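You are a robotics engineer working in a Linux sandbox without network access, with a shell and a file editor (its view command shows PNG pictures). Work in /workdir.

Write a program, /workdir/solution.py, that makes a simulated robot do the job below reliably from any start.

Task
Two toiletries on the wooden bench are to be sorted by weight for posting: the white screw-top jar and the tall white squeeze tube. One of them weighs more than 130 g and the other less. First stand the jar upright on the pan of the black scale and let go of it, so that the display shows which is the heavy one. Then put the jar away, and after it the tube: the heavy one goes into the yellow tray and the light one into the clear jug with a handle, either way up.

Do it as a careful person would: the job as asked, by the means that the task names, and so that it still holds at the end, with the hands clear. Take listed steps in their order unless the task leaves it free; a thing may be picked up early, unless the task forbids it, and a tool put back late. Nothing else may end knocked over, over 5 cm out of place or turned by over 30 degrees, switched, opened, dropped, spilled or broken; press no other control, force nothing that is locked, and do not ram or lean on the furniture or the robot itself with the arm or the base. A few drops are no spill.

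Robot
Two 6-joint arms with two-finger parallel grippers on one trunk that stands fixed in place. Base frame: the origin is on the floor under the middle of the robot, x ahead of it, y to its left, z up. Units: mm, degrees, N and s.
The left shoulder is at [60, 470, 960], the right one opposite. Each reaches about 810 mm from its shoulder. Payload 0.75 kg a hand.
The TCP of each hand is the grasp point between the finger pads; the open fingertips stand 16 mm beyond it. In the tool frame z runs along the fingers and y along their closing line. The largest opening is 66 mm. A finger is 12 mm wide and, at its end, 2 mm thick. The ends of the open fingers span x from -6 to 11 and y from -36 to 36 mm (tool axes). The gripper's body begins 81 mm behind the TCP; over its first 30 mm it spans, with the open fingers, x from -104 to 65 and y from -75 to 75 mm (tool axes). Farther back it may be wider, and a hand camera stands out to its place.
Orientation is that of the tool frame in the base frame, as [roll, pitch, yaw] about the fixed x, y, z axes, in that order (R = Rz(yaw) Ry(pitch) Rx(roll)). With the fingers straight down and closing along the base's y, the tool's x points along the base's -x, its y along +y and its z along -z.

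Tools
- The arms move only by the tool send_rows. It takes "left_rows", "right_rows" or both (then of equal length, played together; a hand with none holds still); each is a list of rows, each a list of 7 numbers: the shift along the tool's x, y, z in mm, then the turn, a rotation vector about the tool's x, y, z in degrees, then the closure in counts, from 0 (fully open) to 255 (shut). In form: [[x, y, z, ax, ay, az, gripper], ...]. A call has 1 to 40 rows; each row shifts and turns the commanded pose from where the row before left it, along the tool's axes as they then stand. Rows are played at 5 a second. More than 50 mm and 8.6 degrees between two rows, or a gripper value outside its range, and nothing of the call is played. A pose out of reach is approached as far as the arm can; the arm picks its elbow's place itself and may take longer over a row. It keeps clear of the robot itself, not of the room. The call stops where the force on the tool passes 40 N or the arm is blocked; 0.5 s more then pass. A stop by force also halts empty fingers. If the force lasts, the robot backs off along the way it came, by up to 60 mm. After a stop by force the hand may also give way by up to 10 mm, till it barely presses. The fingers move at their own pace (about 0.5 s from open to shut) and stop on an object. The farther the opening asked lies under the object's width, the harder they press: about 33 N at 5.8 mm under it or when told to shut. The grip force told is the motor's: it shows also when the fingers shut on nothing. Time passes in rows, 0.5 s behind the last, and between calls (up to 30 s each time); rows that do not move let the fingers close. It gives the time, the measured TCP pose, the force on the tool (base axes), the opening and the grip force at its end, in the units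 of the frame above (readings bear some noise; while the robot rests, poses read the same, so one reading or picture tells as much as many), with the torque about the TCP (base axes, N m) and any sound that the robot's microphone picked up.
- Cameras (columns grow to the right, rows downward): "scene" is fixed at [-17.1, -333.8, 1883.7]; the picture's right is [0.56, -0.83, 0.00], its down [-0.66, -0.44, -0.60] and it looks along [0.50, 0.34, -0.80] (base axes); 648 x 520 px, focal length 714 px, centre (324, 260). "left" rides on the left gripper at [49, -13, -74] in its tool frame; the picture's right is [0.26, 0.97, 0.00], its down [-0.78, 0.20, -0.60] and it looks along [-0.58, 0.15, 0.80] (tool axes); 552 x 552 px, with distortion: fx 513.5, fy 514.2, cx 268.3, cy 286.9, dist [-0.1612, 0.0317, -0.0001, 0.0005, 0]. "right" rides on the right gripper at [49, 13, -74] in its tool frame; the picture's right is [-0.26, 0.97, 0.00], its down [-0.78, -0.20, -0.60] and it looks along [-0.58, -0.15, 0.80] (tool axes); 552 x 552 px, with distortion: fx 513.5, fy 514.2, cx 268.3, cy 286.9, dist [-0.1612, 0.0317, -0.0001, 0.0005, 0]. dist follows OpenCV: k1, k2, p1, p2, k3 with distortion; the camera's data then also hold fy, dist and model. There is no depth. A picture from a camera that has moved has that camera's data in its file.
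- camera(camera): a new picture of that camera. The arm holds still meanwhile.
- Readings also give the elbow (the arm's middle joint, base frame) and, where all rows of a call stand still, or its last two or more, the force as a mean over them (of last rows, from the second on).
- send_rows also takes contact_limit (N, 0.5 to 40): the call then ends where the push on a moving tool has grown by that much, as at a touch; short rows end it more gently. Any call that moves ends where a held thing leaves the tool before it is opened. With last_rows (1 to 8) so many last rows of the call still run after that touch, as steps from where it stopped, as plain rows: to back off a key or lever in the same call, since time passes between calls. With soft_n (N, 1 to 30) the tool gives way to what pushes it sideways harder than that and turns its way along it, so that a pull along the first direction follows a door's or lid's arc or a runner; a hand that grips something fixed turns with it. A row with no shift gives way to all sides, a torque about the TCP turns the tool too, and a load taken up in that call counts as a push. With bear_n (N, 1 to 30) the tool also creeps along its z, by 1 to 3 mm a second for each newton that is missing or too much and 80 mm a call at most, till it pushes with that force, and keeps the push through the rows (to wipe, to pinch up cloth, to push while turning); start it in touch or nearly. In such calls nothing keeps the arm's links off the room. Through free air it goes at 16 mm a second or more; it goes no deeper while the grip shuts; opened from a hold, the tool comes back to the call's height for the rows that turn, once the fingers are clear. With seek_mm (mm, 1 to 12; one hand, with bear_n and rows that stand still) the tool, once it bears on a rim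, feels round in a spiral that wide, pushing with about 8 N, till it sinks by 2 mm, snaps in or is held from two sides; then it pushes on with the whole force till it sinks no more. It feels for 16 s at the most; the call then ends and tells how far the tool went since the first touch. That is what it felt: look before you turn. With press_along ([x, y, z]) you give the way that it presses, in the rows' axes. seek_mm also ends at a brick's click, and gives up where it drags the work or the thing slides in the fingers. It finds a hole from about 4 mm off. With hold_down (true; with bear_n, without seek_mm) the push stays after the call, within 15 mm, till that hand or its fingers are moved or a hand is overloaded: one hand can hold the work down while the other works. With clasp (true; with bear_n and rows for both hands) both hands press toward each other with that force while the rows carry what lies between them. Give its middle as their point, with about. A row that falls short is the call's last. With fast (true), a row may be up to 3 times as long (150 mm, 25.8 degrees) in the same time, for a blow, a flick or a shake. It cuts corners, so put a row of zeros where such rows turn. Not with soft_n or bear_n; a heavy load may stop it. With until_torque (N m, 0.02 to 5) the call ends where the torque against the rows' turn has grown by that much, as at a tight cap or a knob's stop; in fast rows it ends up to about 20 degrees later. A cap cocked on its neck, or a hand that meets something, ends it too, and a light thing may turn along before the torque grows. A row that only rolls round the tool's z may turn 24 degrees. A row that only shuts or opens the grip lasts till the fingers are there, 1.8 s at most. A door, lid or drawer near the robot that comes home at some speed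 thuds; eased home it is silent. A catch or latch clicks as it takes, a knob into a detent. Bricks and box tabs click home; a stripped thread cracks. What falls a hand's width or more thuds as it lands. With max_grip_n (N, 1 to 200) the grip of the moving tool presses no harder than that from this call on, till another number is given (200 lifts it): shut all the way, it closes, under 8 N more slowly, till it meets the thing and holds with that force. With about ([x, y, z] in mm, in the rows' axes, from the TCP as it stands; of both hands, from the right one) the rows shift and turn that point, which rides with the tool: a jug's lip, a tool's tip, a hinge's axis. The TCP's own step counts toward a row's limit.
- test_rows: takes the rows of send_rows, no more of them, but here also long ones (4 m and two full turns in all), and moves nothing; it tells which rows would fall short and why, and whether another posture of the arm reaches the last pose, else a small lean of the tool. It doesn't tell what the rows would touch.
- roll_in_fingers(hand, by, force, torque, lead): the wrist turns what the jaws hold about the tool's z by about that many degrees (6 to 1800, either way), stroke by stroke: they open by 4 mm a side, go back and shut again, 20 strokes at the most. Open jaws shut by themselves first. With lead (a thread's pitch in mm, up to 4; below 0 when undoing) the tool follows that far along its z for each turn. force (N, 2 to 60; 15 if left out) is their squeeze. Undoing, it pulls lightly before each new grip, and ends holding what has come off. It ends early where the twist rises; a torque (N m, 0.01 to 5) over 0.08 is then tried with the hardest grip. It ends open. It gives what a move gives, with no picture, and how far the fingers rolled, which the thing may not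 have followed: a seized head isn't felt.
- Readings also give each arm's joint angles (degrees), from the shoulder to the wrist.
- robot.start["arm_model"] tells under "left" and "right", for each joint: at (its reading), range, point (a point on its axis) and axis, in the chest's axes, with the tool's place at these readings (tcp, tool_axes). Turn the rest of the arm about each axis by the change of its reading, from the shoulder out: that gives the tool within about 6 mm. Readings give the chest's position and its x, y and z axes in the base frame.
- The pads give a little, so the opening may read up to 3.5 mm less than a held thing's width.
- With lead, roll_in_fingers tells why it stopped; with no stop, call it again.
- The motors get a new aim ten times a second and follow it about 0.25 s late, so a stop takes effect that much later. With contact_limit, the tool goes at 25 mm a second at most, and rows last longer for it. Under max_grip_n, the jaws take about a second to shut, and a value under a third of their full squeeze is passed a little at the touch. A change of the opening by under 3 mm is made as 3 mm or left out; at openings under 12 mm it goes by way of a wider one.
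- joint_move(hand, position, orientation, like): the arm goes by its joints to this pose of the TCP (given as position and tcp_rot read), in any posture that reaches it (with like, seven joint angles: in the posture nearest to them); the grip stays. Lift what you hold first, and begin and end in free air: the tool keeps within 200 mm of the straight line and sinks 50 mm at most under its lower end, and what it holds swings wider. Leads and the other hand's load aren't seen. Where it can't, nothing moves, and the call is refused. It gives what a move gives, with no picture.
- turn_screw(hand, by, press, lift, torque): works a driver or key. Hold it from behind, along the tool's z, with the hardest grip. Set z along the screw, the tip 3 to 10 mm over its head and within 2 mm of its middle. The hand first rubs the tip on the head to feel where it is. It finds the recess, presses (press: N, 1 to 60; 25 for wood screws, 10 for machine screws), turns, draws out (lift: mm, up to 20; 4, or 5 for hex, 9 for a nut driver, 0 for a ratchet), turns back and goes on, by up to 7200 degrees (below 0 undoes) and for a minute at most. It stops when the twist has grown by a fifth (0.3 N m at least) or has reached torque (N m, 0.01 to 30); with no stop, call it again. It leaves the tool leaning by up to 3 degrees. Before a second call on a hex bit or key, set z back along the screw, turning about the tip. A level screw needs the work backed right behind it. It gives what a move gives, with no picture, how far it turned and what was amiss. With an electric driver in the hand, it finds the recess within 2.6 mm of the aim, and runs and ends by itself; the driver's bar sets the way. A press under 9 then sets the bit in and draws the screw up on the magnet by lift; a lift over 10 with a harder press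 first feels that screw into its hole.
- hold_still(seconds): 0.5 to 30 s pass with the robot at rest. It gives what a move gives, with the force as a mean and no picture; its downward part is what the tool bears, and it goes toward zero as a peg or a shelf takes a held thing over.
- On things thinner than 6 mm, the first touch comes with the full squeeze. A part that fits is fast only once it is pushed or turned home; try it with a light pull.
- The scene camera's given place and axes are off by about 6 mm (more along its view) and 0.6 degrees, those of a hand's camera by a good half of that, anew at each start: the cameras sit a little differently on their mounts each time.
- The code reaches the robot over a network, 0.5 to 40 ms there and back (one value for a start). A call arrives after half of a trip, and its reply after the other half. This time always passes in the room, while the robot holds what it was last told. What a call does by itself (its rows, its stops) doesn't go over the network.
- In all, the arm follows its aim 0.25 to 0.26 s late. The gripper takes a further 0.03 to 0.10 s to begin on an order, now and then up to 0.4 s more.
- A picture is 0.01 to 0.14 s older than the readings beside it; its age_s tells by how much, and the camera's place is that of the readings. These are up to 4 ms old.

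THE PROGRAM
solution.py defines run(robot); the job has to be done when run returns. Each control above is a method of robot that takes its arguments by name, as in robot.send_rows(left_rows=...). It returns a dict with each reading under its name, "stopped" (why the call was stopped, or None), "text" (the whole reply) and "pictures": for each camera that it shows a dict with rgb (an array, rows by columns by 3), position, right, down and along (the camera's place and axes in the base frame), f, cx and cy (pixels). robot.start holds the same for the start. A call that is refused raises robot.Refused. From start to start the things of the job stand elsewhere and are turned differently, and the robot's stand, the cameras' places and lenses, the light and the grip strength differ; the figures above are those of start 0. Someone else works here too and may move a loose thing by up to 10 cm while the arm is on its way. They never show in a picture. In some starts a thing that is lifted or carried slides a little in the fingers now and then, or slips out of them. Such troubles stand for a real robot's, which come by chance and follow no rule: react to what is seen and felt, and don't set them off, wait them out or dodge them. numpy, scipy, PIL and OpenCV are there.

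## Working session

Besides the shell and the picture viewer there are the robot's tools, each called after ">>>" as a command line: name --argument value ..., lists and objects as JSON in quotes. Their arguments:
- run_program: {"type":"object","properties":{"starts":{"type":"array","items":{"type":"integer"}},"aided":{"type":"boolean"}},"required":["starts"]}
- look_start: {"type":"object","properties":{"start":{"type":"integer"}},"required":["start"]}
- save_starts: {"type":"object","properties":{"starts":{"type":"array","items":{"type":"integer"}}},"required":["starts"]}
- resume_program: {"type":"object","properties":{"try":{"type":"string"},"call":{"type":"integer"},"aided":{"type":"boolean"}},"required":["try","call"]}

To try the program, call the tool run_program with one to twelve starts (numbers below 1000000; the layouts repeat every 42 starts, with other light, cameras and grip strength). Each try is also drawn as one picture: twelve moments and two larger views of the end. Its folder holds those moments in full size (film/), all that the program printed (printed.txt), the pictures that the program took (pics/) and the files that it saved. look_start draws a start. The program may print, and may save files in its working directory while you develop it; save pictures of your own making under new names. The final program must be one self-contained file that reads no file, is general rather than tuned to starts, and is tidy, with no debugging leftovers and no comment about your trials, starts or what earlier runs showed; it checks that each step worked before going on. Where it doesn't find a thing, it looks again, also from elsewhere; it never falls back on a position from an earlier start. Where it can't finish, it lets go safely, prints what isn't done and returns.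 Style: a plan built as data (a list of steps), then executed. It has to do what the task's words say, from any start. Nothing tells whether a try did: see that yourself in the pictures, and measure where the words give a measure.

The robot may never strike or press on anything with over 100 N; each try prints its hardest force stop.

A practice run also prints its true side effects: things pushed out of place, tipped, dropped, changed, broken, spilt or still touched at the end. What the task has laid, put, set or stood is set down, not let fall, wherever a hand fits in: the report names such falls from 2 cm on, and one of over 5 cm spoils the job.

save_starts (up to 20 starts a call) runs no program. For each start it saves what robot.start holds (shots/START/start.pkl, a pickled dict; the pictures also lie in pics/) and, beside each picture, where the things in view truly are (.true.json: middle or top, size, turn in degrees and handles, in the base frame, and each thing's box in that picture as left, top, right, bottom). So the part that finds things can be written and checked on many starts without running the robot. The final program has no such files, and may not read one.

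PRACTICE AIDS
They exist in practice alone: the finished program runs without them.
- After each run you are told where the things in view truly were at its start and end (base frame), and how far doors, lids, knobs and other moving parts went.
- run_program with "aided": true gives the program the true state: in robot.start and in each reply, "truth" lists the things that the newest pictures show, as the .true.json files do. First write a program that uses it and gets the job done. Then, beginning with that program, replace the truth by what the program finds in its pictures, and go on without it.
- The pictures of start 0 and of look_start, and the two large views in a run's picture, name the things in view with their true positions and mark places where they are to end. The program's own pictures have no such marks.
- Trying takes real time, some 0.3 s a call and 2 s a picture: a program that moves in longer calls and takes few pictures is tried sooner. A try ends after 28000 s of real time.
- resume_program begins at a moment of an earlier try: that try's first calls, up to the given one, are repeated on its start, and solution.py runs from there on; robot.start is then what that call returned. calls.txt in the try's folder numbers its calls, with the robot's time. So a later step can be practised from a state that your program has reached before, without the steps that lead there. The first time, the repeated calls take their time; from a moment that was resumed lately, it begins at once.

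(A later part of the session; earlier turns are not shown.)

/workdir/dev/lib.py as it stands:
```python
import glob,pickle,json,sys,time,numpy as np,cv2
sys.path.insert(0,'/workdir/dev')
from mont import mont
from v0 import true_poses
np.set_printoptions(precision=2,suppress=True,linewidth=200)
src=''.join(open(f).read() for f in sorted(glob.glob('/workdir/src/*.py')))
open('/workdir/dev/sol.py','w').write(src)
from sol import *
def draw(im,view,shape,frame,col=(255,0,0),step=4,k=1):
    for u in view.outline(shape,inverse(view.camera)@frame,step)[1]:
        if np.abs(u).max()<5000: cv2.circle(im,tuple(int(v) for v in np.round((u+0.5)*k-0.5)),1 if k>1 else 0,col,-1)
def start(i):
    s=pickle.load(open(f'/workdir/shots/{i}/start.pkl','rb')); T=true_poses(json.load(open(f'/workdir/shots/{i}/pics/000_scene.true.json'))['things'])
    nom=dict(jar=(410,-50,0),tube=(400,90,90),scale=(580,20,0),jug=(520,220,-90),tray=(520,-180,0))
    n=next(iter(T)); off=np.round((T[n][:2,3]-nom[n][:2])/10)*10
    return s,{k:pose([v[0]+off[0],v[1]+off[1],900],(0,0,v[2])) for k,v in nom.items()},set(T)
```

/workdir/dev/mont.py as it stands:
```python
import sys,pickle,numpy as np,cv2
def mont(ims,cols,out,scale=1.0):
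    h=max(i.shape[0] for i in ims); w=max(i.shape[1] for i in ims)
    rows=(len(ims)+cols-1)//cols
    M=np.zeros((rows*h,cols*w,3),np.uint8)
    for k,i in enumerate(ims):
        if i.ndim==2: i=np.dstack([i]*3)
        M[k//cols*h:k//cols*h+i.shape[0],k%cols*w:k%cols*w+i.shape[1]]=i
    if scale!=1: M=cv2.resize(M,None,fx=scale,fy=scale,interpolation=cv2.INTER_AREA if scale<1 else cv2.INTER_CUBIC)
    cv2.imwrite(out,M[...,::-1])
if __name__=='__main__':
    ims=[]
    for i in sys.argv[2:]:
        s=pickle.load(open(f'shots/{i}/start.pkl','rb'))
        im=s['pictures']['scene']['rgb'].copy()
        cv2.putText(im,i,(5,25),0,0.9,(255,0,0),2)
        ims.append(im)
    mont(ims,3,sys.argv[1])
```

```bash
cd /workdir; cat src/70_job.py
```

```text
# ---------------------------------------------------------------- seeing from the hand

HAND_REACHES = (20, 14, 10, 7, 5, 3, 2, 2)


def register(bench, arm, view, scene, target):
    """Set the hand's pose right from the known things in its picture.

    The target's own place is refined along with it.
    What the hand holds counts as the scene camera sees it.
    """
    frames, now = dict(bench.frames), arm.hand
    spreads = np.r_[1.2 * arm.doubt(), 6, 6, 10]

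    def hand(x):
        return nudged(now, x[:3], x[3:6])

    def placed(name, x):
        if name == arm.cargo:
            return hand(x) @ arm.in_hand
        return nudged(frames[name], (x[6], x[7], 0), (0, 0, x[8])) if name == target else frames[name]

    def from_hand(name):
        return Term(view, KINDS[name].shape, lambda x: inverse(hand(x) @ arm.mount) @ placed(name, x),
                    bench.unhidden(view, name, frames[name]))

    def from_scene(name, free):
        return Term(scene, KINDS[name].shape, lambda x: inverse(scene.camera) @ placed(name, x), free, 0.4)

    def settle(start):
        view.camera = hand(start) @ arm.mount
        terms = [from_hand(name) for name in frames] + scene_terms
        x = fit(terms, spreads, HAND_REACHES, start)
        return sum(term.evidence(x) for term in terms) - 0.01 * np.sum((x / spreads) ** 2), x

    scene_terms = []
    if target in frames:
        scene_terms.append(from_scene(target, bench.unhidden(scene, target, frames[target])))
    if arm.cargo:
        beside_arm = scene.valid.copy()
        arm.hide_in(scene, beside_arm, 1, with_cargo=False)
        scene_terms.append(from_scene(arm.cargo, beside_arm))
    cameras = rough_cameras(view, frames, now @ arm.mount, spreads[:3].max(), 2.5 * spreads[3:6].max())
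    starts = [np.r_[difference(now, camera @ inverse(arm.mount)), 0, 0, 0] for camera in cameras]
    evidence, x = max(map(settle, [np.zeros(9), *starts]), key=lambda result: result[0])
    if evidence < 0.15:
        view.camera = now @ arm.mount
        return
    view.camera = hand(x) @ arm.mount
    arm.learn(hand(x))
    if target in frames and bench.judge(view, target, placed(target, x)).support > 0.35:
        bench.frames[target] = placed(target, x)


def pinched_width(name, in_hand):
    """How thick the thing is between the finger pads."""
    x, y, z = apply(in_hand, KINDS[name].shape.skin).T
    pinched = y[(np.abs(x - 4) < 8) & (np.abs(z + 6) < 22)]
    return np.ptp(pinched) if len(pinched) else 0


def slid(arm, x):
    """The held thing's pose in the hand after a shift (down, across, between the pads) and a turn."""
    down = -arm.hand[2, :3] * (1, 0, 1)
    down /= np.linalg.norm(down)
    shift = x[0] * down + x[1] * np.cross((0, 1, 0), down) + (0, x[2], 0)
    return pose(shift, x[3:]) @ arm.in_hand


def feel_in_hand(arm):
    """The pose in the hand of a thing held by its flat sides: it hangs, and its taper tells the slide."""
    poses = [slid(arm, (slide, 0, 0, 0, 0, 0)) for slide in range(0, 57, 2)]
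    misfits = np.abs([pinched_width(arm.cargo, held) - arm.pad_give - arm.opening for held in poses])
    fitting = np.flatnonzero(misfits < misfits.min() + 0.7)
    return poses[0 if fitting[0] == 0 else fitting[len(fitting) // 2]]


def see_in_hand(arm, picture):
    """The held thing's pose in the hand, allowing for its sliding and swinging in the fingers."""
    shape, to_camera = KINDS[arm.cargo].close_up or KINDS[arm.cargo].shape, inverse(arm.mount)
    # So close by, the picture is out of focus.
    view = View(picture, shrink=2)
    view.camera = arm.mount
    view.cover(view.free, fingers(round(arm.opening)), np.eye(4), 3)
    edges = view.soft_edges(3)

    def rough_score(x):
        _, pixels, normals = view.outline(shape, to_camera @ slid(arm, x))
        return (sample(edges, pixels) * doubled(normals)).sum()

    def settle(start):
        term = Term(view, shape, lambda x: to_camera @ slid(arm, start + x), view.free)
        x = fit([term], (3, 3, 1, 1.5, 5, 1.5), (10, 7, 5, 3, 2, 2))
        # The pads give a little, but the fingers cannot be far inside the thing.
        overlap = max(pinched_width(arm.cargo, slid(arm, start + x)) - arm.opening - 4, 0)
        doubt = 0.005 * np.sum(((start + x) / (14, 6, 1, 1.5, 3, 1.5)) ** 2) + min(0.04 * overlap, 0.1)
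        return term.evidence(x) - doubt, start + x

    guesses = np.array([(down, across, 0, 0, swing, 0) for down, across, swing
                        in product(range(-3, 46, 3), range(-10, 11, 5), range(-16, 17, 8))])
    scores = np.array([rough_score(x) for x in guesses])
    starts = [np.zeros(6), *guesses[peaks(guesses * (1, 0.6, 0, 0, 0.3, 0), scores, 5, 5)]]
    evidence, x = max(map(settle, starts), key=lambda result: result[0])
    if evidence > 0.08:
        return slid(arm, x)
    if abs(pinched_width(arm.cargo, arm.in_hand) - arm.pad_give - arm.opening) > 3:
        raise Askew(f"the {arm.cargo} hangs askew in the fingers")
    return arm.in_hand


def rough_cameras(view, frames, camera, span_mm, span_deg):
    """A few poses near the camera's at which the things' outlines meet edges best."""
    to_camera, points, tips = inverse(camera), [], []
    for name, frame in frames.items():
        own, pixels, normals = view.outline(KINDS[name].shape, to_camera @ frame, 7)
        depths = apply(to_camera @ frame, own)[:, 2:]
        near = (np.abs(pixels - view.centre) < 380).all(1) & (depths[:, 0] > 20)
        for store, places in ((points, pixels), (tips, pixels + normals)):
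            store.append((np.c_[(places - view.centre) / view.focal, np.ones(len(own))] * depths)[near])
    points, tips = np.vstack(points), np.vstack(tips)
    if len(points) < 10:
        return []
    edges = view.soft_edges(4)
    angles = np.arange(-span_deg, span_deg + 0.1, 0.8)
    turns = np.array(list(product(angles, angles, np.linspace(-span_deg, span_deg, 5) / 2)))
    matrices = Rotation.from_rotvec(turns, degrees=True).as_matrix().astype(np.float32)
    shifts = rosette(1.1 * span_mm)
    scores = []
    for shift in shifts @ camera[:3, :3]:
        pixels, ends = (view.project((p - shift).astype(np.float32) @ matrices) for p in (points, tips))
        scores.append((sample(edges, pixels) * doubled(ends - pixels)).sum((1, 2)))
    scores = np.array(scores)
    return [pose(shifts[scores[:, k].argmax()]) @ camera @ pose(turn=turns[k])
            for k in peaks(turns * (1, 1, 0.4), scores.max(0), 1.5, 3)]


# ---------------------------------------------------------------- the job

class Job:
    def __init__(self, robot):
        self.robot = robot
        self.arms = [Arm(robot, "left"), Arm(robot, "right")]
        self.bench = Bench()
        self.scene = self.first_scene = None
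        self.destinations = {}
        self.thing = self.holder = self.grasp = self.taken_from = None
        self.detours = self.seats = 0
        self.shown_by_seat, self.shown_empty = {}, None

    @property
    def carrier(self):
        return next((arm for arm in self.arms if arm.cargo), None)

    # Looking

    def picture(self, camera):
        return self.robot.camera(camera=camera)["pictures"][camera]

    def look_at_scene(self):
        """A new scene picture; returns how each thing that is not in a hand was found."""
        self.scene = View(self.picture("scene"))
        if self.first_scene:
            self.scene.camera = self.first_scene.camera
            self.scene.compare_with(self.first_scene)
        for arm in self.arms:
            arm.hide_in(self.scene, self.scene.free, 5)
        held = self.carrier and self.carrier.cargo
        return {name: self.bench.update(self.scene, name) for name in KINDS if name != held}

    def look_from_hand(self, arm, target=None):
        """A picture from the hand, which sets its pose and the target's place right."""
        picture = self.picture(arm.side)
        view = View(picture)
        arm.reading = view.camera @ inverse(arm.given_mount)
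        view.camera = arm.hand @ arm.mount
        view.cover(view.free, fingers(round(arm.opening)), arm.hand, 8)
        if arm.cargo:
            is_flat = self.grasp.hold.width < 20
            arm.in_hand = feel_in_hand(arm) if is_flat else see_in_hand(arm, picture)
            view.cover(view.free, KINDS[arm.cargo].shape, arm.hand @ arm.in_hand, 8)
        register(self.bench, arm, view, self.scene, target)
        return view

    def search_with_hands(self, name):
        """Look over the bench from several places, beginning where the thing was last."""
        places = [np.array([x, y, BENCH_Z]) for x, y in product((500, 650), (0, -250, 250))]
        if name in self.bench.frames:
            places.insert(0, self.bench.middle(name))
            del self.bench.frames[name]
        for place in places:
            for arm in sorted(self.arms, key=lambda arm: np.linalg.norm(arm.shoulder - place)):
                vantage = next(vantages(self.bench, arm, name, place, 420), None)
                if vantage is not None:
                    self.travel(arm, vantage)
                    view = self.look_from_hand(arm)
                    self.park(arm)
                    if self.bench.update(view, name) == "moved":
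                        if not self.bench.belies(self.scene, name):
                            return
                        del self.bench.frames[name]
        raise Setback(f"the {name} is nowhere to be seen")

    def survey(self):
        """Find every thing, with the arms out of the way."""
        for arm in self.arms:
            self.park(arm)
        states = self.look_at_scene()
        if not self.first_scene and len(self.bench.frames) > 1:
            self.bench.calibrate(self.scene)
            self.first_scene, self.bench.first_frames = self.scene, dict(self.bench.frames)
        for name, state in states.items():
            if state == "lost":
                self.search_with_hands(name)

    # Moving

    def travel(self, arm, goal):
        if arm.cargo:
            cargo = apply(arm.in_hand, KINDS[arm.cargo].shape.skin[::5])
            # It must not catch on anything if it sinks in the fingers on the way.
            sunk = cargo - SLIDE_ROOM * arm.hand[2, :3]
            arm.follow(Space(self.bench).route(arm, goal, 18, np.vstack([cargo, sunk])))
        else:
            arm.follow(Space(self.bench).route(arm, goal, 32))

    def park(self, arm):
        goal = arm.hand_at(arm.park_joints)
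        if distance(arm.hand, goal) > 40:
            self.travel(arm, goal)

    def withdraw(self, arm, run_up=0):
        """Take the open fingers away from what they are around."""
        if run_up:
            arm.go_straight(arm.lifted(arm.hand, run_up), 10)
        for back, rise in ((APPROACH, 15), (60, 25), (30, 40), (0, 60)):
            goal = arm.lifted(arm.hand @ pose((0, 0, -back)), rise)
            if np.isfinite(arm.strain(goal)):
                arm.go_straight(goal, 14)
                break
        if arm.closure:
            arm.set_opening(FULL_OPENING)

    # Picking and placing

    def landings(self, name, frame):
        """Where to take the thing and at what cost: its holder, or else a spot from which that is easier."""
        first = reaches(self.bench.middle(self.holder)).argmin() + self.detours
        helpers = self.arms[::-1] if first % 2 else self.arms
        goals = [landing(self.bench, self.holder)] if name == self.thing else []
        goals.append(stopover(self.bench, name, helpers[0]))
        if is_lying(frame):
            goals += [layover(self.bench, name, arm) for arm in helpers]
        return product((120,) if self.detours else (45, 120), goals)

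    def plan_grasp(self, name):
        for bound, goal in self.landings(name, self.bench.frames[name]):
            self.grasp = choose_grasp(self.bench, self.arms, name, goal, bound)
            if self.grasp:
                return self.grasp.arm
        raise NoGrasp(f"no hand can get at the {name}")

    def aim(self, arm, name, is_close):
        """The grasp's pose after a fresh look. From close by, only the hand's pose is set right."""
        view = self.look_from_hand(arm, None if is_close else name)
        # The end of a fallen thing may be too near the lens to be made out.
        is_blurred = is_close and is_lying(self.bench.frames[name])
        if not is_blurred and not self.bench.shows(view, name):
            raise Setback(f"the {name} is not in front of the hand")
        return self.bench.frames[name] @ self.grasp.on_thing

    def inspect(self, arm, name):
        """Look at the thing from the hand; only that tells a fallen thing's ends apart."""
        vantage = next(vantages(self.bench, arm, name, self.bench.middle(name), 320), None)
        if vantage is not None:
            self.travel(arm, vantage)
            self.look_at_scene()
            view = self.look_from_hand(arm, name)
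            if not self.bench.shows(view, name):
                self.bench.update(view, name)
            if is_lying(self.bench.frames[name]):
                sighting = self.bench.end_for_end(view, name, self.bench.frames[name])
                self.bench.frames[name] = self.bench.laid(name, sighting.frame)

    def choose_hand(self, name):
        """The arm that is to take the thing, once it has had its own look at it."""
        if is_lying(self.bench.frames[name]):
            arm = self.arms[reaches(self.bench.middle(name)).argmin()]
        else:
            arm = self.plan_grasp(name)
        for _ in self.arms:
            self.inspect(arm, name)
            if self.plan_grasp(name) is arm:
                return arm
            self.park(arm)
            arm = self.grasp.arm
        raise Setback(f"it is not clear which hand can take the {name}")

    def pick(self, name):
        arm = self.choose_hand(name)
        self.travel(arm, self.grasp.hand @ pose((0, 0, -APPROACH)))
        if "moved" in self.look_at_scene().values():
            raise Setback("something on the bench was moved")
        arm.go_straight(self.aim(arm, name, False) @ pose((0, 0, -48)), 12, tolerance=3)
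        goal = self.aim(arm, name, True)
        for _ in range(3):
            arm.go_straight(goal, 9, tolerance=2.5)
            goal = self.aim(arm, name, True)
            if miss(arm.hand, goal) < 4:
                break
        self.grip_and_lift(arm, name)

    def grip_and_lift(self, arm, name):
        """Lift the thing a little; if it stays behind or takes another along, begin again."""
        middle, start = KINDS[name].shape.middle, self.bench.middle(name)
        self.grip(arm, name)
        gripped = apply(arm.in_hand, middle)
        arm.go_straight(arm.lifted(arm.hand, 30), 9)
        is_still = self.watch_cargo(arm)
        if not is_still or np.linalg.norm(apply(arm.in_hand, middle) - gripped) > 15:
            self.put_back(arm)
            raise Setback(f"the {name} slid in the fingers" if is_still else "something else moved too")
        for holder in ("tray", "jug"):
            if self.bench.over(holder, start[:2]):
                arm.go_straight(raised(arm.hand, KINDS[holder].height), 9)

    def grip(self, arm, name):
        self.taken_from = arm.hand, self.bench.middle(name)
        in_hand = inverse(arm.hand) @ self.bench.frames[name]
        arm.set_opening(0)
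        # The fingers centre the thing between them and square it to their faces.
        pinch = apply(in_hand, (0, 0, inverse(in_hand)[2, 3]))
        square = np.degrees(np.cross((0, 1, 0), in_hand[:3, 2]) * in_hand[1, 2])
        in_hand = pose(pinch * (1, 0, 1), square) @ pose(-pinch) @ in_hand
        width, widest = pinched_width(name, in_hand), np.ptp(apply(in_hand, KINDS[name].shape.skin)[:, 1])
        if not max(0.4 * width, 2) < arm.opening < min(width + 12, widest):
            raise Setback(f"the fingers closed to {arm.opening} mm on the {name}")
        arm.cargo, arm.in_hand, arm.pad_give = name, in_hand, width - arm.opening
        del self.bench.frames[name]

    def watch_cargo(self, arm):
        """See how the thing sits in the hand and where that is; tell whether the bench is as it was."""
        if arm.opening < 2:
            raise Setback(f"the {arm.cargo} has slipped out")
        is_still = "moved" not in self.look_at_scene().values()
        try:
            self.look_from_hand(arm)
        except Askew:
            self.put_back(arm)
            raise
        return is_still

    def plan_placing(self, arm):
        """The hand's pose for setting its cargo down, and the upright way down to it."""
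        in_hand = arm.in_hand @ self.grasp.hold.end
        for bound, goal in self.landings(arm.cargo, arm.hand @ arm.in_hand):
            if self.grasp.hold not in goal.holds[arm.cargo]:
                continue
            hand, _ = choose_placing(Space(self.bench), arm, in_hand, self.grasp.hold.width, goal, bound + 15)
            if hand is not None:
                return hand, goal.run_in
        name = arm.cargo
        self.put_back(arm)
        raise Setback(f"there is no place in reach for the {name}")

    def release(self, arm):
        openings = np.minimum(arm.opening + np.array([26, 18, 10]), FULL_OPENING)
        roomy = [o for o in openings if Space(self.bench).room(arm, arm.hand, o)[0] > 4]
        arm.set_opening(max(roomy, default=openings[-1]))
        self.bench.settle(arm.cargo, arm.hand @ arm.in_hand)
        arm.cargo = None
        self.seats += 1
        self.withdraw(arm, 0 if roomy else 30)

    def put_back(self, arm):
        """Let go of the held thing where it was taken from."""
        hand, middle = self.taken_from
        goal = nudged(hand, middle - apply(hand @ arm.in_hand, KINDS[arm.cargo].shape.middle))
        if distance(arm.hand, goal) > 35:
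            self.travel(arm, arm.lifted(goal, 40))
        arm.sink_onto(goal)
        self.release(arm)

    def set_down(self, arm):
        goal, run_in = self.plan_placing(arm)
        standing = goal @ arm.in_hand
        self.travel(arm, raised(goal, run_in))
        for height in np.linspace(run_in, 18, int(run_in / 55) + 1):
            arm.go_straight(raised(standing @ inverse(arm.in_hand), height), 9, tolerance=4)
            if not self.watch_cargo(arm):
                raise Setback("something on the bench was moved")
        goal, foot = standing @ inverse(arm.in_hand), (standing @ self.grasp.hold.end)[:3, 3]
        if foot[2] - self.bench.ground(arm.cargo, foot[None, :2])[0] >= 1:
            arm.go_straight(goal, 4, tolerance=3)
        elif not arm.sink_onto(goal):
            raise Setback(f"nothing bears the {arm.cargo}")
        self.release(arm)

    def draw_tray_from(self, name):
        """Draw the tray a little away from the thing with shut fingers, if it is still in its place."""
        tray, half = self.bench.frames["tray"], np.array([*KINDS["tray"].floor_size, 1]) / 2
        beside = apply(inverse(tray), self.bench.middle(name)) / half * (1, 1, 0)
        away = -np.trunc(beside / np.abs(beside).max())
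        arm = self.arms[reaches(tray[:3, 3]).argmin()]
        inside = apply(tray, away * (half - 30) + (0, 0, 36))
        start = pose(inside, facing(arm.heading_to(inside), 25))
        end = nudged(start, tray[:3, :3] @ away * 48)
        is_free = np.isfinite(arm.strain([start, end])).all() and Space(self.bench).room(arm, start, 0)[0] > 8
        if not is_free or distance(tray, self.bench.first_frames.get("tray", tray)) > 15:
            return
        self.travel(arm, arm.lifted(start, 90))
        self.look_at_scene()
        self.look_from_hand(arm)
        arm.set_opening(0)
        for goal in (raised(start, 35), start, end, nudged(end, -tray[:3, :3] @ away * 15)):
            arm.go_straight(goal, 5, tolerance=4)
        self.withdraw(arm, 40)
        self.survey()

    def make_room(self, name):
        """Take up the other toiletry, if that is what stands in the way."""
        other, = HOLDS.keys() - {name}
        is_near = np.linalg.norm((self.bench.middle(other) - self.bench.middle(name))[:2]) < 170
        if not is_near or any(self.bench.holds(holder, other) for holder in ("tray", "jug")):
            raise Setback(f"no hand can get at the {name}")
        for arm in self.arms:
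            self.park(arm)
        self.pick(other)

    def recover(self):
        """Bring the hands into a state from which a step can begin anew."""
        for arm in self.arms:
            if arm.cargo and arm.opening < 2:
                self.release(arm)
            elif arm.cargo:
                arm.go_straight(arm.lifted(arm.hand, 30), 9)
                self.watch_cargo(arm)
            elif Space(self.bench).room(arm, arm.hand, FULL_OPENING)[0] < 15:
                arm.set_opening(min(arm.opening + 18, FULL_OPENING))
                self.withdraw(arm)
            elif arm.closure:
                arm.set_opening(FULL_OPENING)

    # The steps of the plan

    def put(self, name, holder):
        self.thing, self.holder = name, holder
        for detours in range(5):
            self.detours = detours
            if not self.carrier:
                self.survey()
                if self.bench.holds(holder, name):
                    return
                if self.bench.lies_against("tray", name):
                    self.draw_tray_from(name)
                try:
                    self.pick(name)
                except NoGrasp:
                    self.make_room(name)
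            self.set_down(self.carrier)
        raise Setback(f"the {name} does not stay where it is put")

    def weigh(self, name, other):
        """A low reading counts only if it recurs with the thing stood afresh and the empty scale is read."""
        for _ in range(4):
            self.put(name, "scale")
            empty = self.shown_empty or 0
            shown = self.shown_by_seat[self.seats] = self.read_scale(empty + LIMIT_G)
            print(f"The scale shows {shown} g with the {name}.")
            is_heavy = shown - empty > LIMIT_G
            recurs = sum(abs(shown - earlier) < 3 for earlier in self.shown_by_seat.values()) > 1
            if is_heavy or (recurs and self.shown_empty is not None):
                heavy, light = (name, other) if is_heavy else (other, name)
                self.destinations = {heavy: "tray", light: "jug"}
                return
            self.set_aside(name)
            self.shown_empty = self.read_scale(shown - LIMIT_G - 1)
            print(f"The scale shows {self.shown_empty} g without it.")
        raise Setback("the scale's readings do not agree")

    def set_aside(self, name):
        self.thing = None
        self.survey()
        self.pick(name)
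        self.set_down(self.carrier)
        self.survey()
        if self.bench.over("scale", self.bench.middle(name)[:2]):
            raise Setback(f"the {name} is still on the scale")

    def read_scale(self, limit):
        display = apply(self.bench.frames["scale"], (DISPLAY_X, 0, KINDS["scale"].floor))
        for skip, arm in product((0, 3, 6), sorted(self.arms, key=lambda arm: arm.doubt().sum())):
            vantage = next(islice(vantages(self.bench, arm, "scale", display, 260), skip, None), None)
            if vantage is None:
                continue
            self.travel(arm, vantage)
            self.look_at_scene()
            view, scale = self.look_from_hand(arm, "scale"), self.bench.frames["scale"]
            grams = read_display(view, scale, self.bench.unhidden(view, "scale", scale), limit)
            if grams is not None:
                return grams
            self.park(arm)
        raise Setback("the display cannot be read")

    def put_away(self, name):
        self.put(name, self.destinations[name])

    def confirm(self, *names):
        for name in names:
            self.put_away(name)

    def attempt(self, step):
        for tries in range(TRIES_PER_STEP):
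            try:
                if tries:
                    self.recover()
                getattr(self, step.action)(*step.things)
                return True
            except (Setback, self.robot.Refused) as why:
                print(f"Setback at '{step.words}': {why}")
        return False

    def give_up(self):
        """Stand down what is still held, and clear the hands."""
        for _ in range(3):
            try:
                self.recover()
                if self.carrier:
                    self.put_back(self.carrier)
                for arm in self.arms:
                    self.park(arm)
                return
            except (Setback, self.robot.Refused) as why:
                print(f"Setback at letting go: {why}")


@dataclass(frozen=True)
class Step:
    words: str
    action: str
    things: tuple = ()


TRIES_PER_STEP = 8
PLAN = [
    Step("find the things on the bench", "survey"),
    Step("stand the jar on the scale", "put", ("jar", "scale")),
    Step("read the jar's weight", "weigh", ("jar", "tube")),
    Step("put the jar away", "put_away", ("jar",)),
    Step("put the tube away", "put_away", ("tube",)),
    Step("see that both are where they belong", "confirm", ("jar", "tube")),
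]


def run(robot):
    job = Job(robot)
    for index, step in enumerate(PLAN):
        if not job.attempt(step):
            job.give_up()
            print("Not done:", "; ".join(left.words for left in PLAN[index:]))
            return
    print("Done:", ", ".join(f"the {name} is in the {holder}" for name, holder in job.destinations.items()))
```

```bash
cd /workdir; ls runs | tail -8; ls runs/036_start120; cat runs/036_start120/printed.txt | tail -40; cd dev; cat pm.py; cat m2.py; cat wrap.py
```

```text
034_start121
034_start136
035_start126
035_start129
035_start136
036_start114
036_start120
036_start121
calls.txt
film
film.png
log.pkl
pics
printed.txt
solution.py
[40] SLID jar 42.9
[59] Setback at 'stand the jar on the scale': the jar hangs askew in the fingers
[76] Setback at 'stand the jar on the scale': the right arm stopped in row 1 (right hand): the held thing left the tool; the commanded pose is now the measured one
[117] The scale shows 161 g with the jar.
[216] Setback at 'see that both are where they belong': the tube is nowhere to be seen
[226] Setback at 'see that both are where they belong': the tube is nowhere to be seen
[249] Setback at 'see that both are where they belong': no hand can get at the tube
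[255] Setback at 'see that both are where they belong': no hand can get at the tube
[261] Setback at 'see that both are where they belong': no hand can get at the tube
[267] Setback at 'see that both are where they belong': no hand can get at the tube
[273] Setback at 'see that both are where they belong': no hand can get at the tube
[279] Setback at 'see that both are where they belong': no hand can get at the tube
[280] Not done: see that both are where they belong
import sys,cv2,glob,numpy as np
from mont import mont
run=sys.argv[1]; cols=int(sys.argv[2]); ims=[]
for k in sys.argv[3:]:
    f=glob.glob(f'/workdir/runs/{run}/pics/{int(k):03d}_*.png')[0]; im=cv2.imread(f)[...,::-1]
    if 'scene' in f:
        import json; j=json.load(open(f[:-3]+'json')); P=np.array([540,-30,940])-j['position']
        z=P@j['along']; c=np.array([P@j['right'],P@j['down']])*j['f']/z+[j['cx'],j['cy']]
        im=cv2.resize(cv2.getRectSubPix(np.ascontiguousarray(im),(230,230),tuple(c)),(552,552),interpolation=cv2.INTER_CUBIC)
    else: im=im[::-1,::-1].copy()
    cv2.putText(im,k,(5,28),0,1,(255,0,0),2); ims.append(im)
mont(ims,cols,'/workdir/dev/m1.png',0.6)
from rl import *
ims=[]
for a in sys.argv[2:]:
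    r,*ii=a.split(':'); R=load(r); ims+=[overlay(R,int(i)-1) for i in ii]
mont(ims,int(sys.argv[1]),'/workdir/dev/m1.png',0.62)


# ======== development wrapper
import pickle as _pk, time as _time, traceback as _tb, copy as _cp, builtins as _bi
_LOG = []
_OUT = []
def print(*a):
    _OUT.append(f"[{len(_LOG)}] " + " ".join(map(str, a))); _bi.print(_OUT[-1][:170])
class _Proxy:
    def __init__(s, r):
        s.r = r; s.start = r.start; s.Refused = r.Refused; s.job = None
    def _state(s):
        j = s.job
        if j is None: return None
        return dict(frames=_cp.deepcopy(j.bench.frames), arms={a.side: dict(hand=a.hand, reading=a.reading, offsets=a.offsets.copy(), slack=a.slack.copy(), trace=getattr(a,'trace',None), mount=a.mount, given=a.given_mount, cargo=a.cargo, in_hand=a.in_hand, opening=a.opening, command=a.command, forward=a.forward.copy(), lag=a.learned_lag.copy()) for a in j.arms})
    def _call(s, name, k):
        st = s._state(); where = [f.name for f in _tb.extract_stack()[:-2]]; where = where[where.index("attempt") + 1:] if "attempt" in where else where[-3:]
        o = getattr(s.r, name)(**k)
        lite = dict(o); lite["pictures"] = {c: {a: b for a, b in p.items() if a != "rgb"} for c, p in o.get("pictures", {}).items()}
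        _LOG.append(dict(name=name, args=k, reply=lite, state=st, where=where, cpu=_time.process_time()))
        return o
    def send_rows(s, **k): return s._call("send_rows", k)
    def camera(s, **k): return s._call("camera", k)
_run = run
_init = Job.__init__
def _job_init(self, robot):
    _init(self, robot); robot.job = self
Job.__init__ = _job_init
#EXTRA
def run(robot):
    p = _Proxy(robot)
    try: _run(p)
    except Exception: print("CRASH", _tb.format_exc()[-400:]); _bi.print(_tb.format_exc()[-600:])
    _pk.dump(dict(start=robot.start, log=_LOG, out=_OUT, end=p._state()), open("log.pkl", "wb"))
```

```bash
cd /workdir/dev; cat rl.py; python rl.py 036_start120 b 185 250 | cut -c1-170
```

```text
from lib import *
import sol
def load(run):
    d=glob.glob(f'/workdir/runs/{run}')[0]; R=pickle.load(open(d+'/log.pkl','rb')); R['dir']=d
    fs=sorted((f for f in glob.glob(d+'/pics/*.png') if '/000_' not in f),key=lambda f:int(f.split('/')[-1].split('_')[0])); R['files']=dict(zip([i for i,L in enumerate(R['log']) if L['name']=='camera'],fs))
    return R
def pic(R,i):
    L=R['log'][i]; c=L['args']['camera']; p=dict(L['reply']['pictures'][c]); p['rgb']=cv2.imread(R['files'][i])[...,::-1].copy(); return c,p
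def after(R,i): return R['log'][i+1]['state'] if i+1<len(R['log']) else R['end']
def view(R,i):
    c,p=pic(R,i); v=View(p); st=after(R,i)
    if c!='scene':
        a=st['arms'][c]; v.camera=a['hand']@a['mount']
        v.cover(v.free,fingers(round(a['opening'])),v.camera@inverse(a['mount']),8)
    return c,v,st
def overlay(R,i):
    c,v,st=view(R,i); im=v.rgb.astype(np.uint8).copy()
    for n,f in st['frames'].items(): draw(im,v,KINDS[n].shape,f,(255,0,0),step=2 if c!='scene' else 4)
    for s,a in st['arms'].items():
        if c in('scene',s):
            draw(im,v,fingers(round(a['opening']),False),a['hand'],(0,255,0),step=1.5 if c!='scene' else 3)
            if a['cargo']: draw(im,v,KINDS[a['cargo']].shape,a['hand']@a['in_hand'],(0,0,255),step=1.5 if c!='scene' else 4)
    if c!='scene': im=im[::-1,::-1].copy()
    cv2.putText(im,f"{i+1} {'/'.join(R['log'][i]['where'][1:-2][-2:])}",(5,22),0,0.7,(255,255,0),2); return im
def brief(R,a=0,b=999):
    last={}
    for i,L in enumerate(R['log']):
        o=L['reply']; st=after(R,i); ch=''
        for x in o.get('truth',[]):
            if x['name'] in('vitamin jar','hand cream tube','measuring jug','pocket finds tray inside','dosing scale pan'):
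                c=np.array(x.get('centre',x.get('top'))); k=x['name']
                if k in last and np.abs(c-last[k][0]).max()>1.5: ch+=f" {k.split()[-1]}->{c.astype(int)} t{x.get('tilt')}"
                last[k]=(c,)
        if not a<=i+1<=b: continue
        w='/'.join(L['where'][1:-1][-4:])
        if L['name']=='camera':
            c=L['args']['camera']; e=''
            if c!='scene': A=st['arms'][c]; e=f"{A['hand'][:3,3].round()}"+(f" tr {A['trace'][0]:.0f} {A['trace'][1]:.2f} {A['trace'][2]:.2f} {A['trace'][3][[0,1,4]].round()}" if A.get('trace') and A['cargo'] else '')
            print(i+1,c,e,ch)
        else:
            s=[k for k in L['args'] if k.endswith('_rows')][0][:-5]; A=st['arms'][s]; F=np.linalg.norm(o[s+'_force'])
            print(i+1,s[0],w.replace('/follow/send',''),len(L['args'][s+'_rows']),'t%.0f'%o['time_s'],A['hand'][:3,3].round().astype(int),'F%.0f w%.1f'%(F,o[s+'_opening']),o['stopped'] or '')
if __name__=='__main__':
    R=load(sys.argv[1])
    if sys.argv[2]=='b': brief(R,*map(int,sys.argv[3:]))
    else: mont([overlay(R,int(i)-1) for i in sys.argv[3:]],int(sys.argv[2]),'/workdir/dev/m1.png',0.75)
185 l put/set_down/sink_onto/follow 1 t229 [ 509  157 1045] F5 w12.9 
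186 l put/set_down/sink_onto/follow 1 t230 [ 509  157 1042] F8 w12.9 
187 l put/set_down/sink_onto/follow 1 t230 [ 510  157 1042] F14 w12.9 
188 l put/set_down/sink_onto/follow 1 t231 [ 511  156 1042] F13 w12.9 
189 l put/set_down/sink_onto 1 t232 [ 510  157 1042] F6 w12.9 
190 l put/set_down/release/set_opening 2 t233 [ 510  157 1042] F6 w39.0 
191 l release/withdraw/go_straight/follow 8 t235 [ 451  191 1121] F13 w39.0 
192 l set_down/release/withdraw/set_opening 2 t236 [ 450  191 1121] F12 w65.9 
193 l survey/park/travel/follow 21 t241 [ 147  678 1152] F7 w65.9 
194 scene  
195 l survey/search_with_hands/travel/follow 16 t247 [ 277  255 1233] F18 w65.9 
196 left [ 277.  257. 1232.] 
197 l search_with_hands/park/travel/follow 15 t251 [ 154  674 1156] F14 w65.9 
198 l survey/search_with_hands/travel/follow 14 t256 [ 254  314 1129] F9 w65.9 
199 left [ 254.  316. 1129.] 
200 l search_with_hands/park/travel/follow 14 t260 [ 147  676 1155] F14 w65.9 
201 l survey/search_with_hands/travel/follow 16 t266 [ 407  292 1131] F15 w65.9 
202 left [ 408.  293. 1131.] 
203 l search_with_hands/park/travel/follow 16 t270 [ 148  679 1154] F13 w65.9 
204 r survey/search_with_hands/travel/follow 27 t277 [ 466 -108 1070] F22 w65.9 
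205 right [ 465. -111. 1069.] 
206 r search_with_hands/park/travel/follow 26 t283 [ 149 -693 1152] F15 w65.9 
207 scene  
208 l survey/search_with_hands/travel/follow 14 t291 [ 254  313 1129] F13 w65.9 
209 left [ 254.  314. 1130.] 
210 l search_with_hands/park/travel/follow 14 t294 [ 152  682 1158] F14 w65.9 
211 l survey/search_with_hands/travel/follow 16 t300 [ 396  291 1131] F16 w65.9 
212 left [ 396.  291. 1131.] 
213 l search_with_hands/park/travel/follow 16 t304 [ 156  685 1153] F14 w65.9 
214 r survey/search_with_hands/travel/follow 28 t312 [ 466 -106 1075] F10 w65.9 
215 right [ 467. -107. 1074.] 
216 r search_with_hands/park/travel/follow 26 t318 [ 151 -697 1154] F15 w65.9 
217 scene  
218 l survey/search_with_hands/travel/follow 14 t326 [ 255  313 1133] F10 w65.9 
219 left [ 254.  312. 1134.] 
220 l search_with_hands/park/travel/follow 14 t329 [ 152  682 1151] F10 w65.9 
221 l survey/search_with_hands/travel/follow 16 t335 [ 404  296 1131] F15 w65.9 
222 left [ 404.  296. 1131.] 
223 l search_with_hands/park/travel/follow 16 t339 [ 153  684 1154] F14 w65.9 
224 r survey/search_with_hands/travel/follow 27 t347 [ 466 -109 1073] F26 w65.9 
225 right [ 466. -110. 1073.] 
226 r search_with_hands/park/travel/follow 26 t353 [ 147 -694 1154] F16 w65.9 
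227 scene  
228 l survey/search_with_hands/travel/follow 14 t361 [ 252  310 1129] F13 w65.9 
229 left [ 252.  309. 1131.] 
230 l search_with_hands/park/travel/follow 15 t365 [ 155  684 1160] F13 w65.9 
231 l survey/search_with_hands/travel/follow 16 t371 [ 401  297 1129] F15 w65.9 
232 left [ 400.  297. 1129.] 
233 l search_with_hands/park/travel/follow 16 t375 [ 153  687 1154] F13 w65.9 
234 r survey/search_with_hands/travel/follow 27 t382 [ 467 -107 1076] F26 w65.9 
235 right [ 467. -108. 1076.] 
236 r search_with_hands/park/travel/follow 26 t388 [ 148 -698 1151] F15 w65.9 
237 scene  
238 l survey/search_with_hands/travel/follow 14 t397 [ 255  314 1132] F13 w65.9 
239 left [ 254.  314. 1132.] 
240 l search_with_hands/park/travel/follow 14 t400 [ 153  684 1154] F12 w65.9 
241 l survey/search_with_hands/travel/follow 16 t407 [ 408  288 1127] F16 w65.9 
242 left [ 408.  288. 1128.] 
243 l search_with_hands/park/travel/follow 16 t411 [ 155  687 1153] F13 w65.9 
244 r survey/search_with_hands/travel/follow 27 t418 [ 466 -104 1071] F24 w65.9 
245 right [ 466. -105. 1070.] 
246 r search_with_hands/park/travel/follow 26 t424 [ 148 -692 1158] F16 w65.9 
247 l choose_hand/inspect/travel/follow 17 t431 [ 610  538 1040] F19 w65.9 
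248 scene  
249 left [ 610.  539. 1040.] 
250 l survey/park/travel/follow 18 t438 [ 155  680 1157] F13 w65.9 
```

```bash
cd /workdir; cat src/20_shapes.py src/30_view.py
```

```text
# ---------------------------------------------------------------- shapes

def ring(z, half_x, half_y=None):
    angles = np.linspace(0, 2 * np.pi, 32, endpoint=False)
    return np.column_stack([half_x * np.cos(angles), (half_y or half_x) * np.sin(angles),
                            np.full(len(angles), z)])


def plate(z, length, width, corner=0, x=0):
    """A level rectangle with rounded corners."""
    return np.array([(x + sx * (length / 2 - corner) + corner * np.cos(angle),
                      sy * (width / 2 - corner) + corner * np.sin(angle), z)
                     for k, (sx, sy) in enumerate([(1, 1), (-1, 1), (-1, -1), (1, -1)])
                     for angle in np.linspace(k, k + 1, 5 if corner else 1) * np.pi / 2])


def rod(start, end, radius):
    axes = np.linalg.svd([np.subtract(end, start)])[2]
    loop = ring(0, radius)[::4, :2] @ axes[1:]
    return [loop + start, loop + end]


def wall_marks(radius, bands, ribs):
    """Points and directions of the bands round a wall and the ribs along it, at these heights."""
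    return np.vstack([np.hstack(walk(ring(z, radius), 4)) for z in bands]
                     + [[(*point, 0, 0, 1) for point in ring(z, radius)] for z in ribs])


@dataclass(eq=False)
class Shape:
    """Convex parts, each lofted through its loops.

    `lines` show from above; `marks` lie on a wall round the z axis and show on its near side.
    """
    parts: list
    lines: list = field(default_factory=list)
    marks: np.ndarray = field(default_factory=lambda: np.zeros((0, 6)))
    hollow: bool = False
    grain: float = 4

    @cached_property
    def corners(self):
        return [np.vstack(part) for part in self.parts]

    @cached_property
    def middle(self):
        return (self.corners[0].min(0) + self.corners[0].max(0)) / 2

    @cached_property
    def skin(self):
        """Points all over the surface."""
        points = []
        for part in self.parts:
            bottom, top = (0.02 * loop + 0.98 * loop.mean(0) for loop in (part[0], part[-1]))
            loops = [bottom, *part] if self.hollow else [bottom, *part, top]
            for low, high in zip(loops, loops[1:]):
                count = int(np.linalg.norm(high - low, axis=1).max() / self.grain) + 2
                points += [walk(low + share * (high - low), self.grain)[0]
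                           for share in np.linspace(0, 1, count)]
        return np.vstack(points + self.corners)

    @cached_property
    def distances(self):
        """Distances to the surface on a 3 mm grid, and the grid's corner."""
        corner = self.skin.min(0) - 75
        is_air = np.ones(np.ceil((self.skin.max(0) + 75 - corner) / 3).astype(int), bool)
        is_air[tuple(np.round((self.skin - corner) / 3).astype(int).T)] = False
        return np.minimum(distance_transform_edt(is_air, 3), 70).astype(np.float32), corner

    def gaps(self, points):
        """Distance of each point from the surface, 70 mm at the most."""
        distances, corner = self.distances
        cells = ((points - (corner - 1.5)) / 3).astype(np.int32)
        return distances.take(np.ravel_multi_index(np.moveaxis(cells, -1, 0), distances.shape, "clip"))


@dataclass(eq=False)
class Kind:
    """A thing of the job, with its origin under its foot.

    `front` is the bonus for a pose that faces the robot, where the picture leaves it in doubt.
    """
    shape: Shape
    colour: str
    yaws: tuple
    search_step: float
    floor: float = 0
    floor_size: tuple = (0, 0)
    front: float = 0
    lying: np.ndarray = None
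    upended: np.ndarray = None
    close_up: Shape = None

    @cached_property
    def height(self):
        return self.shape.skin[:, 2].max()


JUG_HANDLE = [(46, 0, 110), (86.5, 0, 102.5), (78, 0, 39), (42, 0, 33)]
DISPLAY_X, PAN_X = -86, 18

KINDS = {
    "scale": Kind(
        Shape([[plate(0, 199, 154, 15), plate(11, 215, 166, 15), plate(17.5, 215, 166, 15)]],
              [plate(17.5, 24.5, 60.5, x=DISPLAY_X)]),
        "black", tuple(range(0, 180, 10)), 8, floor=18, floor_size=(215, 166), front=0.045),
    "tray": Kind(
        Shape([[plate(0, 197, 133, 10), plate(38.5, 208.5, 149, 18)]],
              [plate(38.5, 208.5, 149, 18), plate(38.5, 193.5, 135, 11)], hollow=True),
        "yellow", tuple(range(0, 180, 10)), 8, floor=4, floor_size=(186, 126)),
    "jug": Kind(
        Shape([[ring(0, 38), ring(124.3, 48.3)],
               *(rod(a, b, 5.5) for a, b in zip(JUG_HANDLE, JUG_HANDLE[1:]))],
              [ring(124.3, 48.2)], hollow=True),
        "white", (0, 90, 180, 270), 5, floor=5, floor_size=(70, 70)),
    "jar": Kind(
        Shape([[ring(0, 22), ring(4, 25.2), ring(68.5, 25.2), ring(83, 19.7)],
               [ring(84.5, 22.6), ring(104.5, 22.6)]], [ring(104.5, 22.6)]),
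        "white", (0,), 4, lying=pose((-50, 0, 25), (0, 90, 0)),
        close_up=Shape([[ring(0, 22), ring(4, 25.2), ring(69.5, 25.2), ring(81, 20)],
                        [ring(81, 20), ring(88.8, 20)], [ring(84, 22.4), ring(85.5, 22.4)],
                        [ring(88.8, 22.3), ring(104.9, 22.3)]],
                       [ring(104.9, 22.3)], wall_marks(22.3, (85.5, 88.8), (94, 100)))),
    "tube": Kind(
        Shape([[ring(21, 15.4), ring(55, 16.6, 14), ring(90, 17.8, 10.9), ring(140, 19.8, 5.8),
                ring(168, 20.8, 1.6), ring(179.5, 20, 0.8)], [ring(0, 14.6), ring(19.5, 14.6)]]),
        "white", (0, 45, 90, 135), 4,
        lying=pose((-85, 0, 17), (0, 95, 0)) @ pose(turn=(0, 0, 90)),
        upended=pose((0, 0, 180), (180, 0, 0))),
}

FINGER = [np.array([(-1.6, 0, 16), (8.65, 0, 16), (8.15, 2.35, 16), (-3, 1, 16)]),
          np.array([(-21.1, 5.2, -40), (17, 0, -40), (20, 24.95, -40), (-8.2, 21, -40)])]
FINGER_ROOT = [FINGER[1], plate(-81, 50, 40) + (0, 22, 0)]
CAMERA_FACE = np.array([(60, 36, -52), (60, -36, -52), (26, -36, -78), (26, 36, -78)], float)
ARM_RADIUS = 45
PALM = Shape([[plate(-81, 169, 150, x=-19.5), plate(-125, 169, 150, x=-19.5)],
              [CAMERA_FACE, CAMERA_FACE + (14, 0, -20)],
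              rod((0, 0, -125), (0, 0, -200), ARM_RADIUS)], grain=18)
FULL_OPENING = 66
BETWEEN_FINGERS = grid((-3, -60, -38), (9, 60, 16), 6) * (1, 0.5, 1)


@lru_cache(maxsize=None)
def fingers(opening, roots=True):
    """Both fingers in the tool frame, at an opening in mm."""
    parts = (FINGER, FINGER_ROOT) if roots else (FINGER,)
    return Shape([[(loop + (0, opening / 2, 0)) * (1, side, 1) for loop in part]
                  for side in (1, -1) for part in parts], grain=9)


# ---------------------------------------------------------------- pictures

def camera_pose(picture):
    axes = np.column_stack([picture["right"], picture["down"], picture["along"]])
    return pose(picture["position"], Rotation.from_matrix(axes).as_matrix())


def sample(image, pixels):
    flat = pixels.reshape(-1, 2).astype(np.float32)
    block = np.resize(flat, (len(flat) // 1024 + 1, 1024, 2))
    values = cv2.remap(image, block, None, cv2.INTER_LINEAR).reshape(-1, *image.shape[2:])
    return values[:len(flat)].reshape(*pixels.shape[:-1], *image.shape[2:])


def doubled(normals):
    """Directions at twice their angle, so that opposite ones count alike."""
    x, y = normals[..., 0], normals[..., 1]
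    return np.stack([x * x - y * y, 2 * x * y], -1)


def within(polygon, pixels, margin):
    legs = np.roll(polygon, -1, 0) - polygon
    normals = legs[:, ::-1] * (1, -1) / (np.linalg.norm(legs, axis=1)[:, None] + 1e-9)
    return (pixels @ normals.T - (polygon * normals).sum(1) < -margin).all(1)


def soft_step(values, width):
    return (0.5 + 0.5 * np.tanh(values / width)).astype(np.float32)


class View:
    """A picture freed of distortion, with its edges and its camera's pose.

    Methods that take `seen` want the shape's pose in the camera's frame.
    """

    def __init__(self, picture, shrink=1):
        rgb = picture["rgb"]
        self.camera = camera_pose(picture)
        self.focal = picture["f"]
        self.centre = np.array([picture["cx"], picture["cy"]], float)
        valid = np.ones(rgb.shape[:2], np.uint8)
        if "dist" in picture:
            lens = np.array([[self.focal, 0, picture["cx"]], [0, picture["fy"], picture["cy"]],
                             [0, 0, 1]])
            self.centre += 20
            ideal = np.array([[self.focal, 0, self.centre[0]], [0, self.focal, self.centre[1]],
                              [0, 0, 1]])
            maps = cv2.initUndistortRectifyMap(lens, np.array(picture["dist"], float), None, ideal,
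                                               (rgb.shape[1] + 40, rgb.shape[0] + 40), cv2.CV_32FC1)
            valid = cv2.remap(valid, *maps, cv2.INTER_NEAREST)
            rgb = cv2.remap(rgb, *maps, cv2.INTER_LINEAR, borderMode=cv2.BORDER_REPLICATE)
        rgb, valid = (cv2.resize(image, None, fx=1 / shrink, fy=1 / shrink, interpolation=cv2.INTER_AREA)
                      for image in (rgb, valid))
        self.focal, self.centre = self.focal / shrink, (self.centre + 0.5) / shrink - 0.5
        self.rgb = rgb.astype(np.float32)
        self.valid = cv2.erode(valid, np.ones((5, 5), np.uint8), borderValue=0)
        self.free = self.valid.copy()
        self.changed = None
        red, green, blue = cv2.split(self.rgb / 160)
        self.tones = cv2.merge([(red + green + blue) / 3, 2 * (red - green), 2 * (green - blue)])
        self.tensor = cv2.GaussianBlur(self.gradients(0.8), (0, 0), 0.7)
        # A broad slope of brightness, such as glare, is no edge.
        glare = cv2.erode(self.tensor[..., 2], np.ones((11, 11), np.uint8))[..., None]
        self.edges = self.tensor[..., :2] / (self.tensor[..., 2:] + 3 * glare + 0.025 ** 2)

    def gradients(self, blur):
        """Structure tensor: the doubled direction of the gradient, then its energy."""
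        tones = cv2.GaussianBlur(self.tones, (0, 0), blur)
        gx, gy = (cv2.Sobel(tones, cv2.CV_32F, *order, scale=1 / 8) for order in ((1, 0), (0, 1)))
        return np.dstack([(gx * gx - gy * gy).sum(2), 2 * (gx * gy).sum(2),
                          (gx * gx + gy * gy).sum(2)])

    def soft_edges(self, blur):
        tensor = self.gradients(blur) * blur ** 2
        return tensor[..., :2] / (tensor[..., 2:] + 0.05 ** 2) * self.free[..., None]

    @cached_property
    def logs(self):
        return np.log(cv2.GaussianBlur(self.rgb, (0, 0), 1) + 4)

    def compare_with(self, earlier):
        """Note how much each pixel differs from an earlier picture of the same fixed camera."""
        change = cv2.blur(self.logs - earlier.logs, (3, 3))
        self.changed = soft_step(np.abs(change - np.median(change, (0, 1))).max(2) - 0.09, 0.03)

    @cached_property
    def colours(self):
        """How much each pixel looks white, yellow or black beside the bench's wood."""
        warmth, light = self.logs[..., 0] - self.logs[..., 2], self.logs.mean(2)
        spots = grid(*BENCH_AREA, 15)
        pixels = self.project(apply(inverse(self.camera), np.c_[spots, np.full(len(spots), BENCH_Z)]))
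        pixels = pixels[sample(self.free, pixels) > 0]
        warmths, lights = (sample(image, pixels) if len(pixels) else image for image in (warmth, light))
        wood = max(np.percentile(warmths, 62), 0.2)
        warmth, light = warmth / wood, light - np.median(lights[warmths >= np.median(warmths)])
        return {"white": soft_step(0.85 - warmth, 0.15) * soft_step(light + 0.6, 0.15),
                "yellow": soft_step(warmth - 0.9, 0.2) * soft_step(light + 0.7, 0.15),
                "black": soft_step(0.75 - warmth, 0.2) * (0.6 + 0.4 * soft_step(-light, 0.3))}

    def project(self, points):
        return self.focal * points[..., :2] / np.maximum(points[..., 2:], 1) + self.centre

    def hulls(self, shape, seen):
        """Each part's silhouette, as points of the shape and as pixels."""
        found = []
        for corners in shape.corners:
            points = apply(seen, corners)
            ahead = points[:, 2] > 12
            if ahead.sum() > 3:
                pixels = self.project(points[ahead]).astype(np.float32)
                order = cv2.convexHull(pixels, returnPoints=False).ravel()
                found.append((corners[ahead][order], pixels[order]))
        return found

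    def cover(self, mask, shape, frame, margin):
        """Blank out in the mask what the shape hides, and some pixels around it."""
        for _, polygon in self.hulls(shape, inverse(self.camera) @ frame):
            polygon = np.round(polygon).astype(np.int32)
            cv2.fillConvexPoly(mask, polygon, 0)
            cv2.polylines(mask, [polygon], True, 0, 2 * margin + 1)

    def outline(self, shape, seen, step=4):
        """Points of the shape on its visible edges, their pixels and the normals there."""
        hulls, eye = self.hulls(shape, seen), inverse(seen)[:3, 3]
        pieces = [shape.marks[((eye[:2] - shape.marks[:, :2]) * shape.marks[:, :2]).sum(1) > 0]]
        lines = [line for line in shape.lines if eye[2] > line[0, 2]]
        for index, loop in enumerate([hull[0] for hull in hulls] + lines):
            points, directions = walk(loop, step)
            pixels = self.project(apply(seen, points))
            is_line = index >= len(hulls)
            inside = np.zeros(len(points), bool)
            for other, (_, polygon) in enumerate(hulls):
                if other != index and (is_line or other or not shape.hollow):
                    inside |= within(polygon, pixels, 1.5 if is_line else -1)
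            pieces.append(np.c_[points, directions][inside == is_line])
        points, directions = np.hsplit(np.vstack(pieces), 2)
        pixels = self.project(apply(seen, points))
        along = self.project(apply(seen, points + 0.5 * directions)) - pixels
        normals = along[:, ::-1] * (1, -1) / (np.linalg.norm(along, axis=1)[:, None] + 1e-9)
        return points, pixels, normals

    def nearest_edges(self, pixels, normals, reach):
        """Distance along each normal to the likeliest edge, and that edge's strength."""
        offsets = np.arange(-reach - 1, reach + 2)
        tensor = sample(self.tensor, pixels[:, None] + offsets[:, None] * normals[:, None])
        across = 2 * (tensor[..., :2] * doubled(normals)[:, None]).sum(2) - tensor[..., 2]
        slope = np.sqrt(np.maximum(across, 0))
        before, here, after = slope[:, :-2], slope[:, 1:-1], slope[:, 2:]
        strength = here / (here + 0.04) * ((here >= before) & (here > after))
        best = (strength * np.exp(-(offsets[1:-1] / reach) ** 2)).argmax(1)
        at = np.arange(len(best)), best
        bend = np.minimum(before[at] - 2 * here[at] + after[at], -1e-9)
        fine = np.clip(0.5 * (before[at] - after[at]) / bend, -0.5, 0.5)
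        return offsets[best + 1] + fine, strength[at]

    def support(self, shape, seen, free):
        """How well edges bear out the visible outline (0 to 1), and the share that is visible."""
        _, pixels, normals = self.outline(shape, seen)
        visible = sample(free, pixels) > 0
        if visible.sum() < 5:
            return 0.0, 0.0
        pixels, normals = pixels[visible], normals[visible]
        agreement = (sample(self.edges, pixels) * doubled(normals)).sum(1)
        # Short ends count nearly as much as long sides.
        weights = 1 / (3 + (normals @ normals.T > 0.9).sum(1))
        return float(np.average(agreement, weights=weights)), float(visible.mean())


@dataclass
class Term:
    """A shape in a view; `seen` gives its pose in the camera's frame for some parameters."""
    view: View
    shape: Shape
    seen: Callable
    free: np.ndarray
    reach: float = 1.0

    def evidence(self, values):
        support, visible = self.view.support(self.shape, self.seen(values), self.free)
        return (support - 0.2) * visible ** 0.5

    def gaps(self, values, reach):
        """Per outline point: how it moves with each parameter, its edge's distance and weight."""
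        points, pixels, normals = self.view.outline(self.shape, self.seen(values))
        visible = sample(self.free, pixels) > 0
        points, pixels, normals = points[visible], pixels[visible], normals[visible]
        if len(points) < 4:
            return np.zeros((0, len(values))), np.zeros(0), np.zeros(0)
        reach = max(2, round(reach * self.reach))
        slopes = [((self.view.project(apply(self.seen(values + step), points)) - pixels)
                   * normals).sum(1) / 0.05 for step in 0.05 * np.eye(len(values))]
        gaps, strengths = self.view.nearest_edges(pixels, normals, reach)
        return np.column_stack(slopes) / reach, gaps / reach, (strengths / 0.6) ** 2


def fit(terms, spreads, reaches, start=None):
    """Parameters that lay the outlines on edges, held near zero by their expected spreads."""
    prior = np.asarray(spreads, float) ** -2
    values = np.zeros(len(prior)) if start is None else np.array(start, float)
    for reach in reaches:
        slopes, gaps, strengths = map(np.concatenate, zip(*(term.gaps(values, reach) for term in terms)))
        change = np.zeros(len(values))
        for _ in range(4):
            weights = strengths / (1 + ((gaps - slopes @ change) / 0.3) ** 2)
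            change = np.linalg.solve(slopes.T @ (weights[:, None] * slopes) + np.diag(prior),
                                     slopes.T @ (weights * gaps) - prior * values)
        values = values + change
    return values


def peaks(places, scores, apart, count):
    """Indices of the best scores whose places lie some way from each other."""
    chosen = []
    for index in np.argsort(-scores)[:3000]:
        if all(np.linalg.norm(places[index] - places[other]) > apart for other in chosen):
            chosen.append(index)
            if len(chosen) == count:
                break
    return chosen
```

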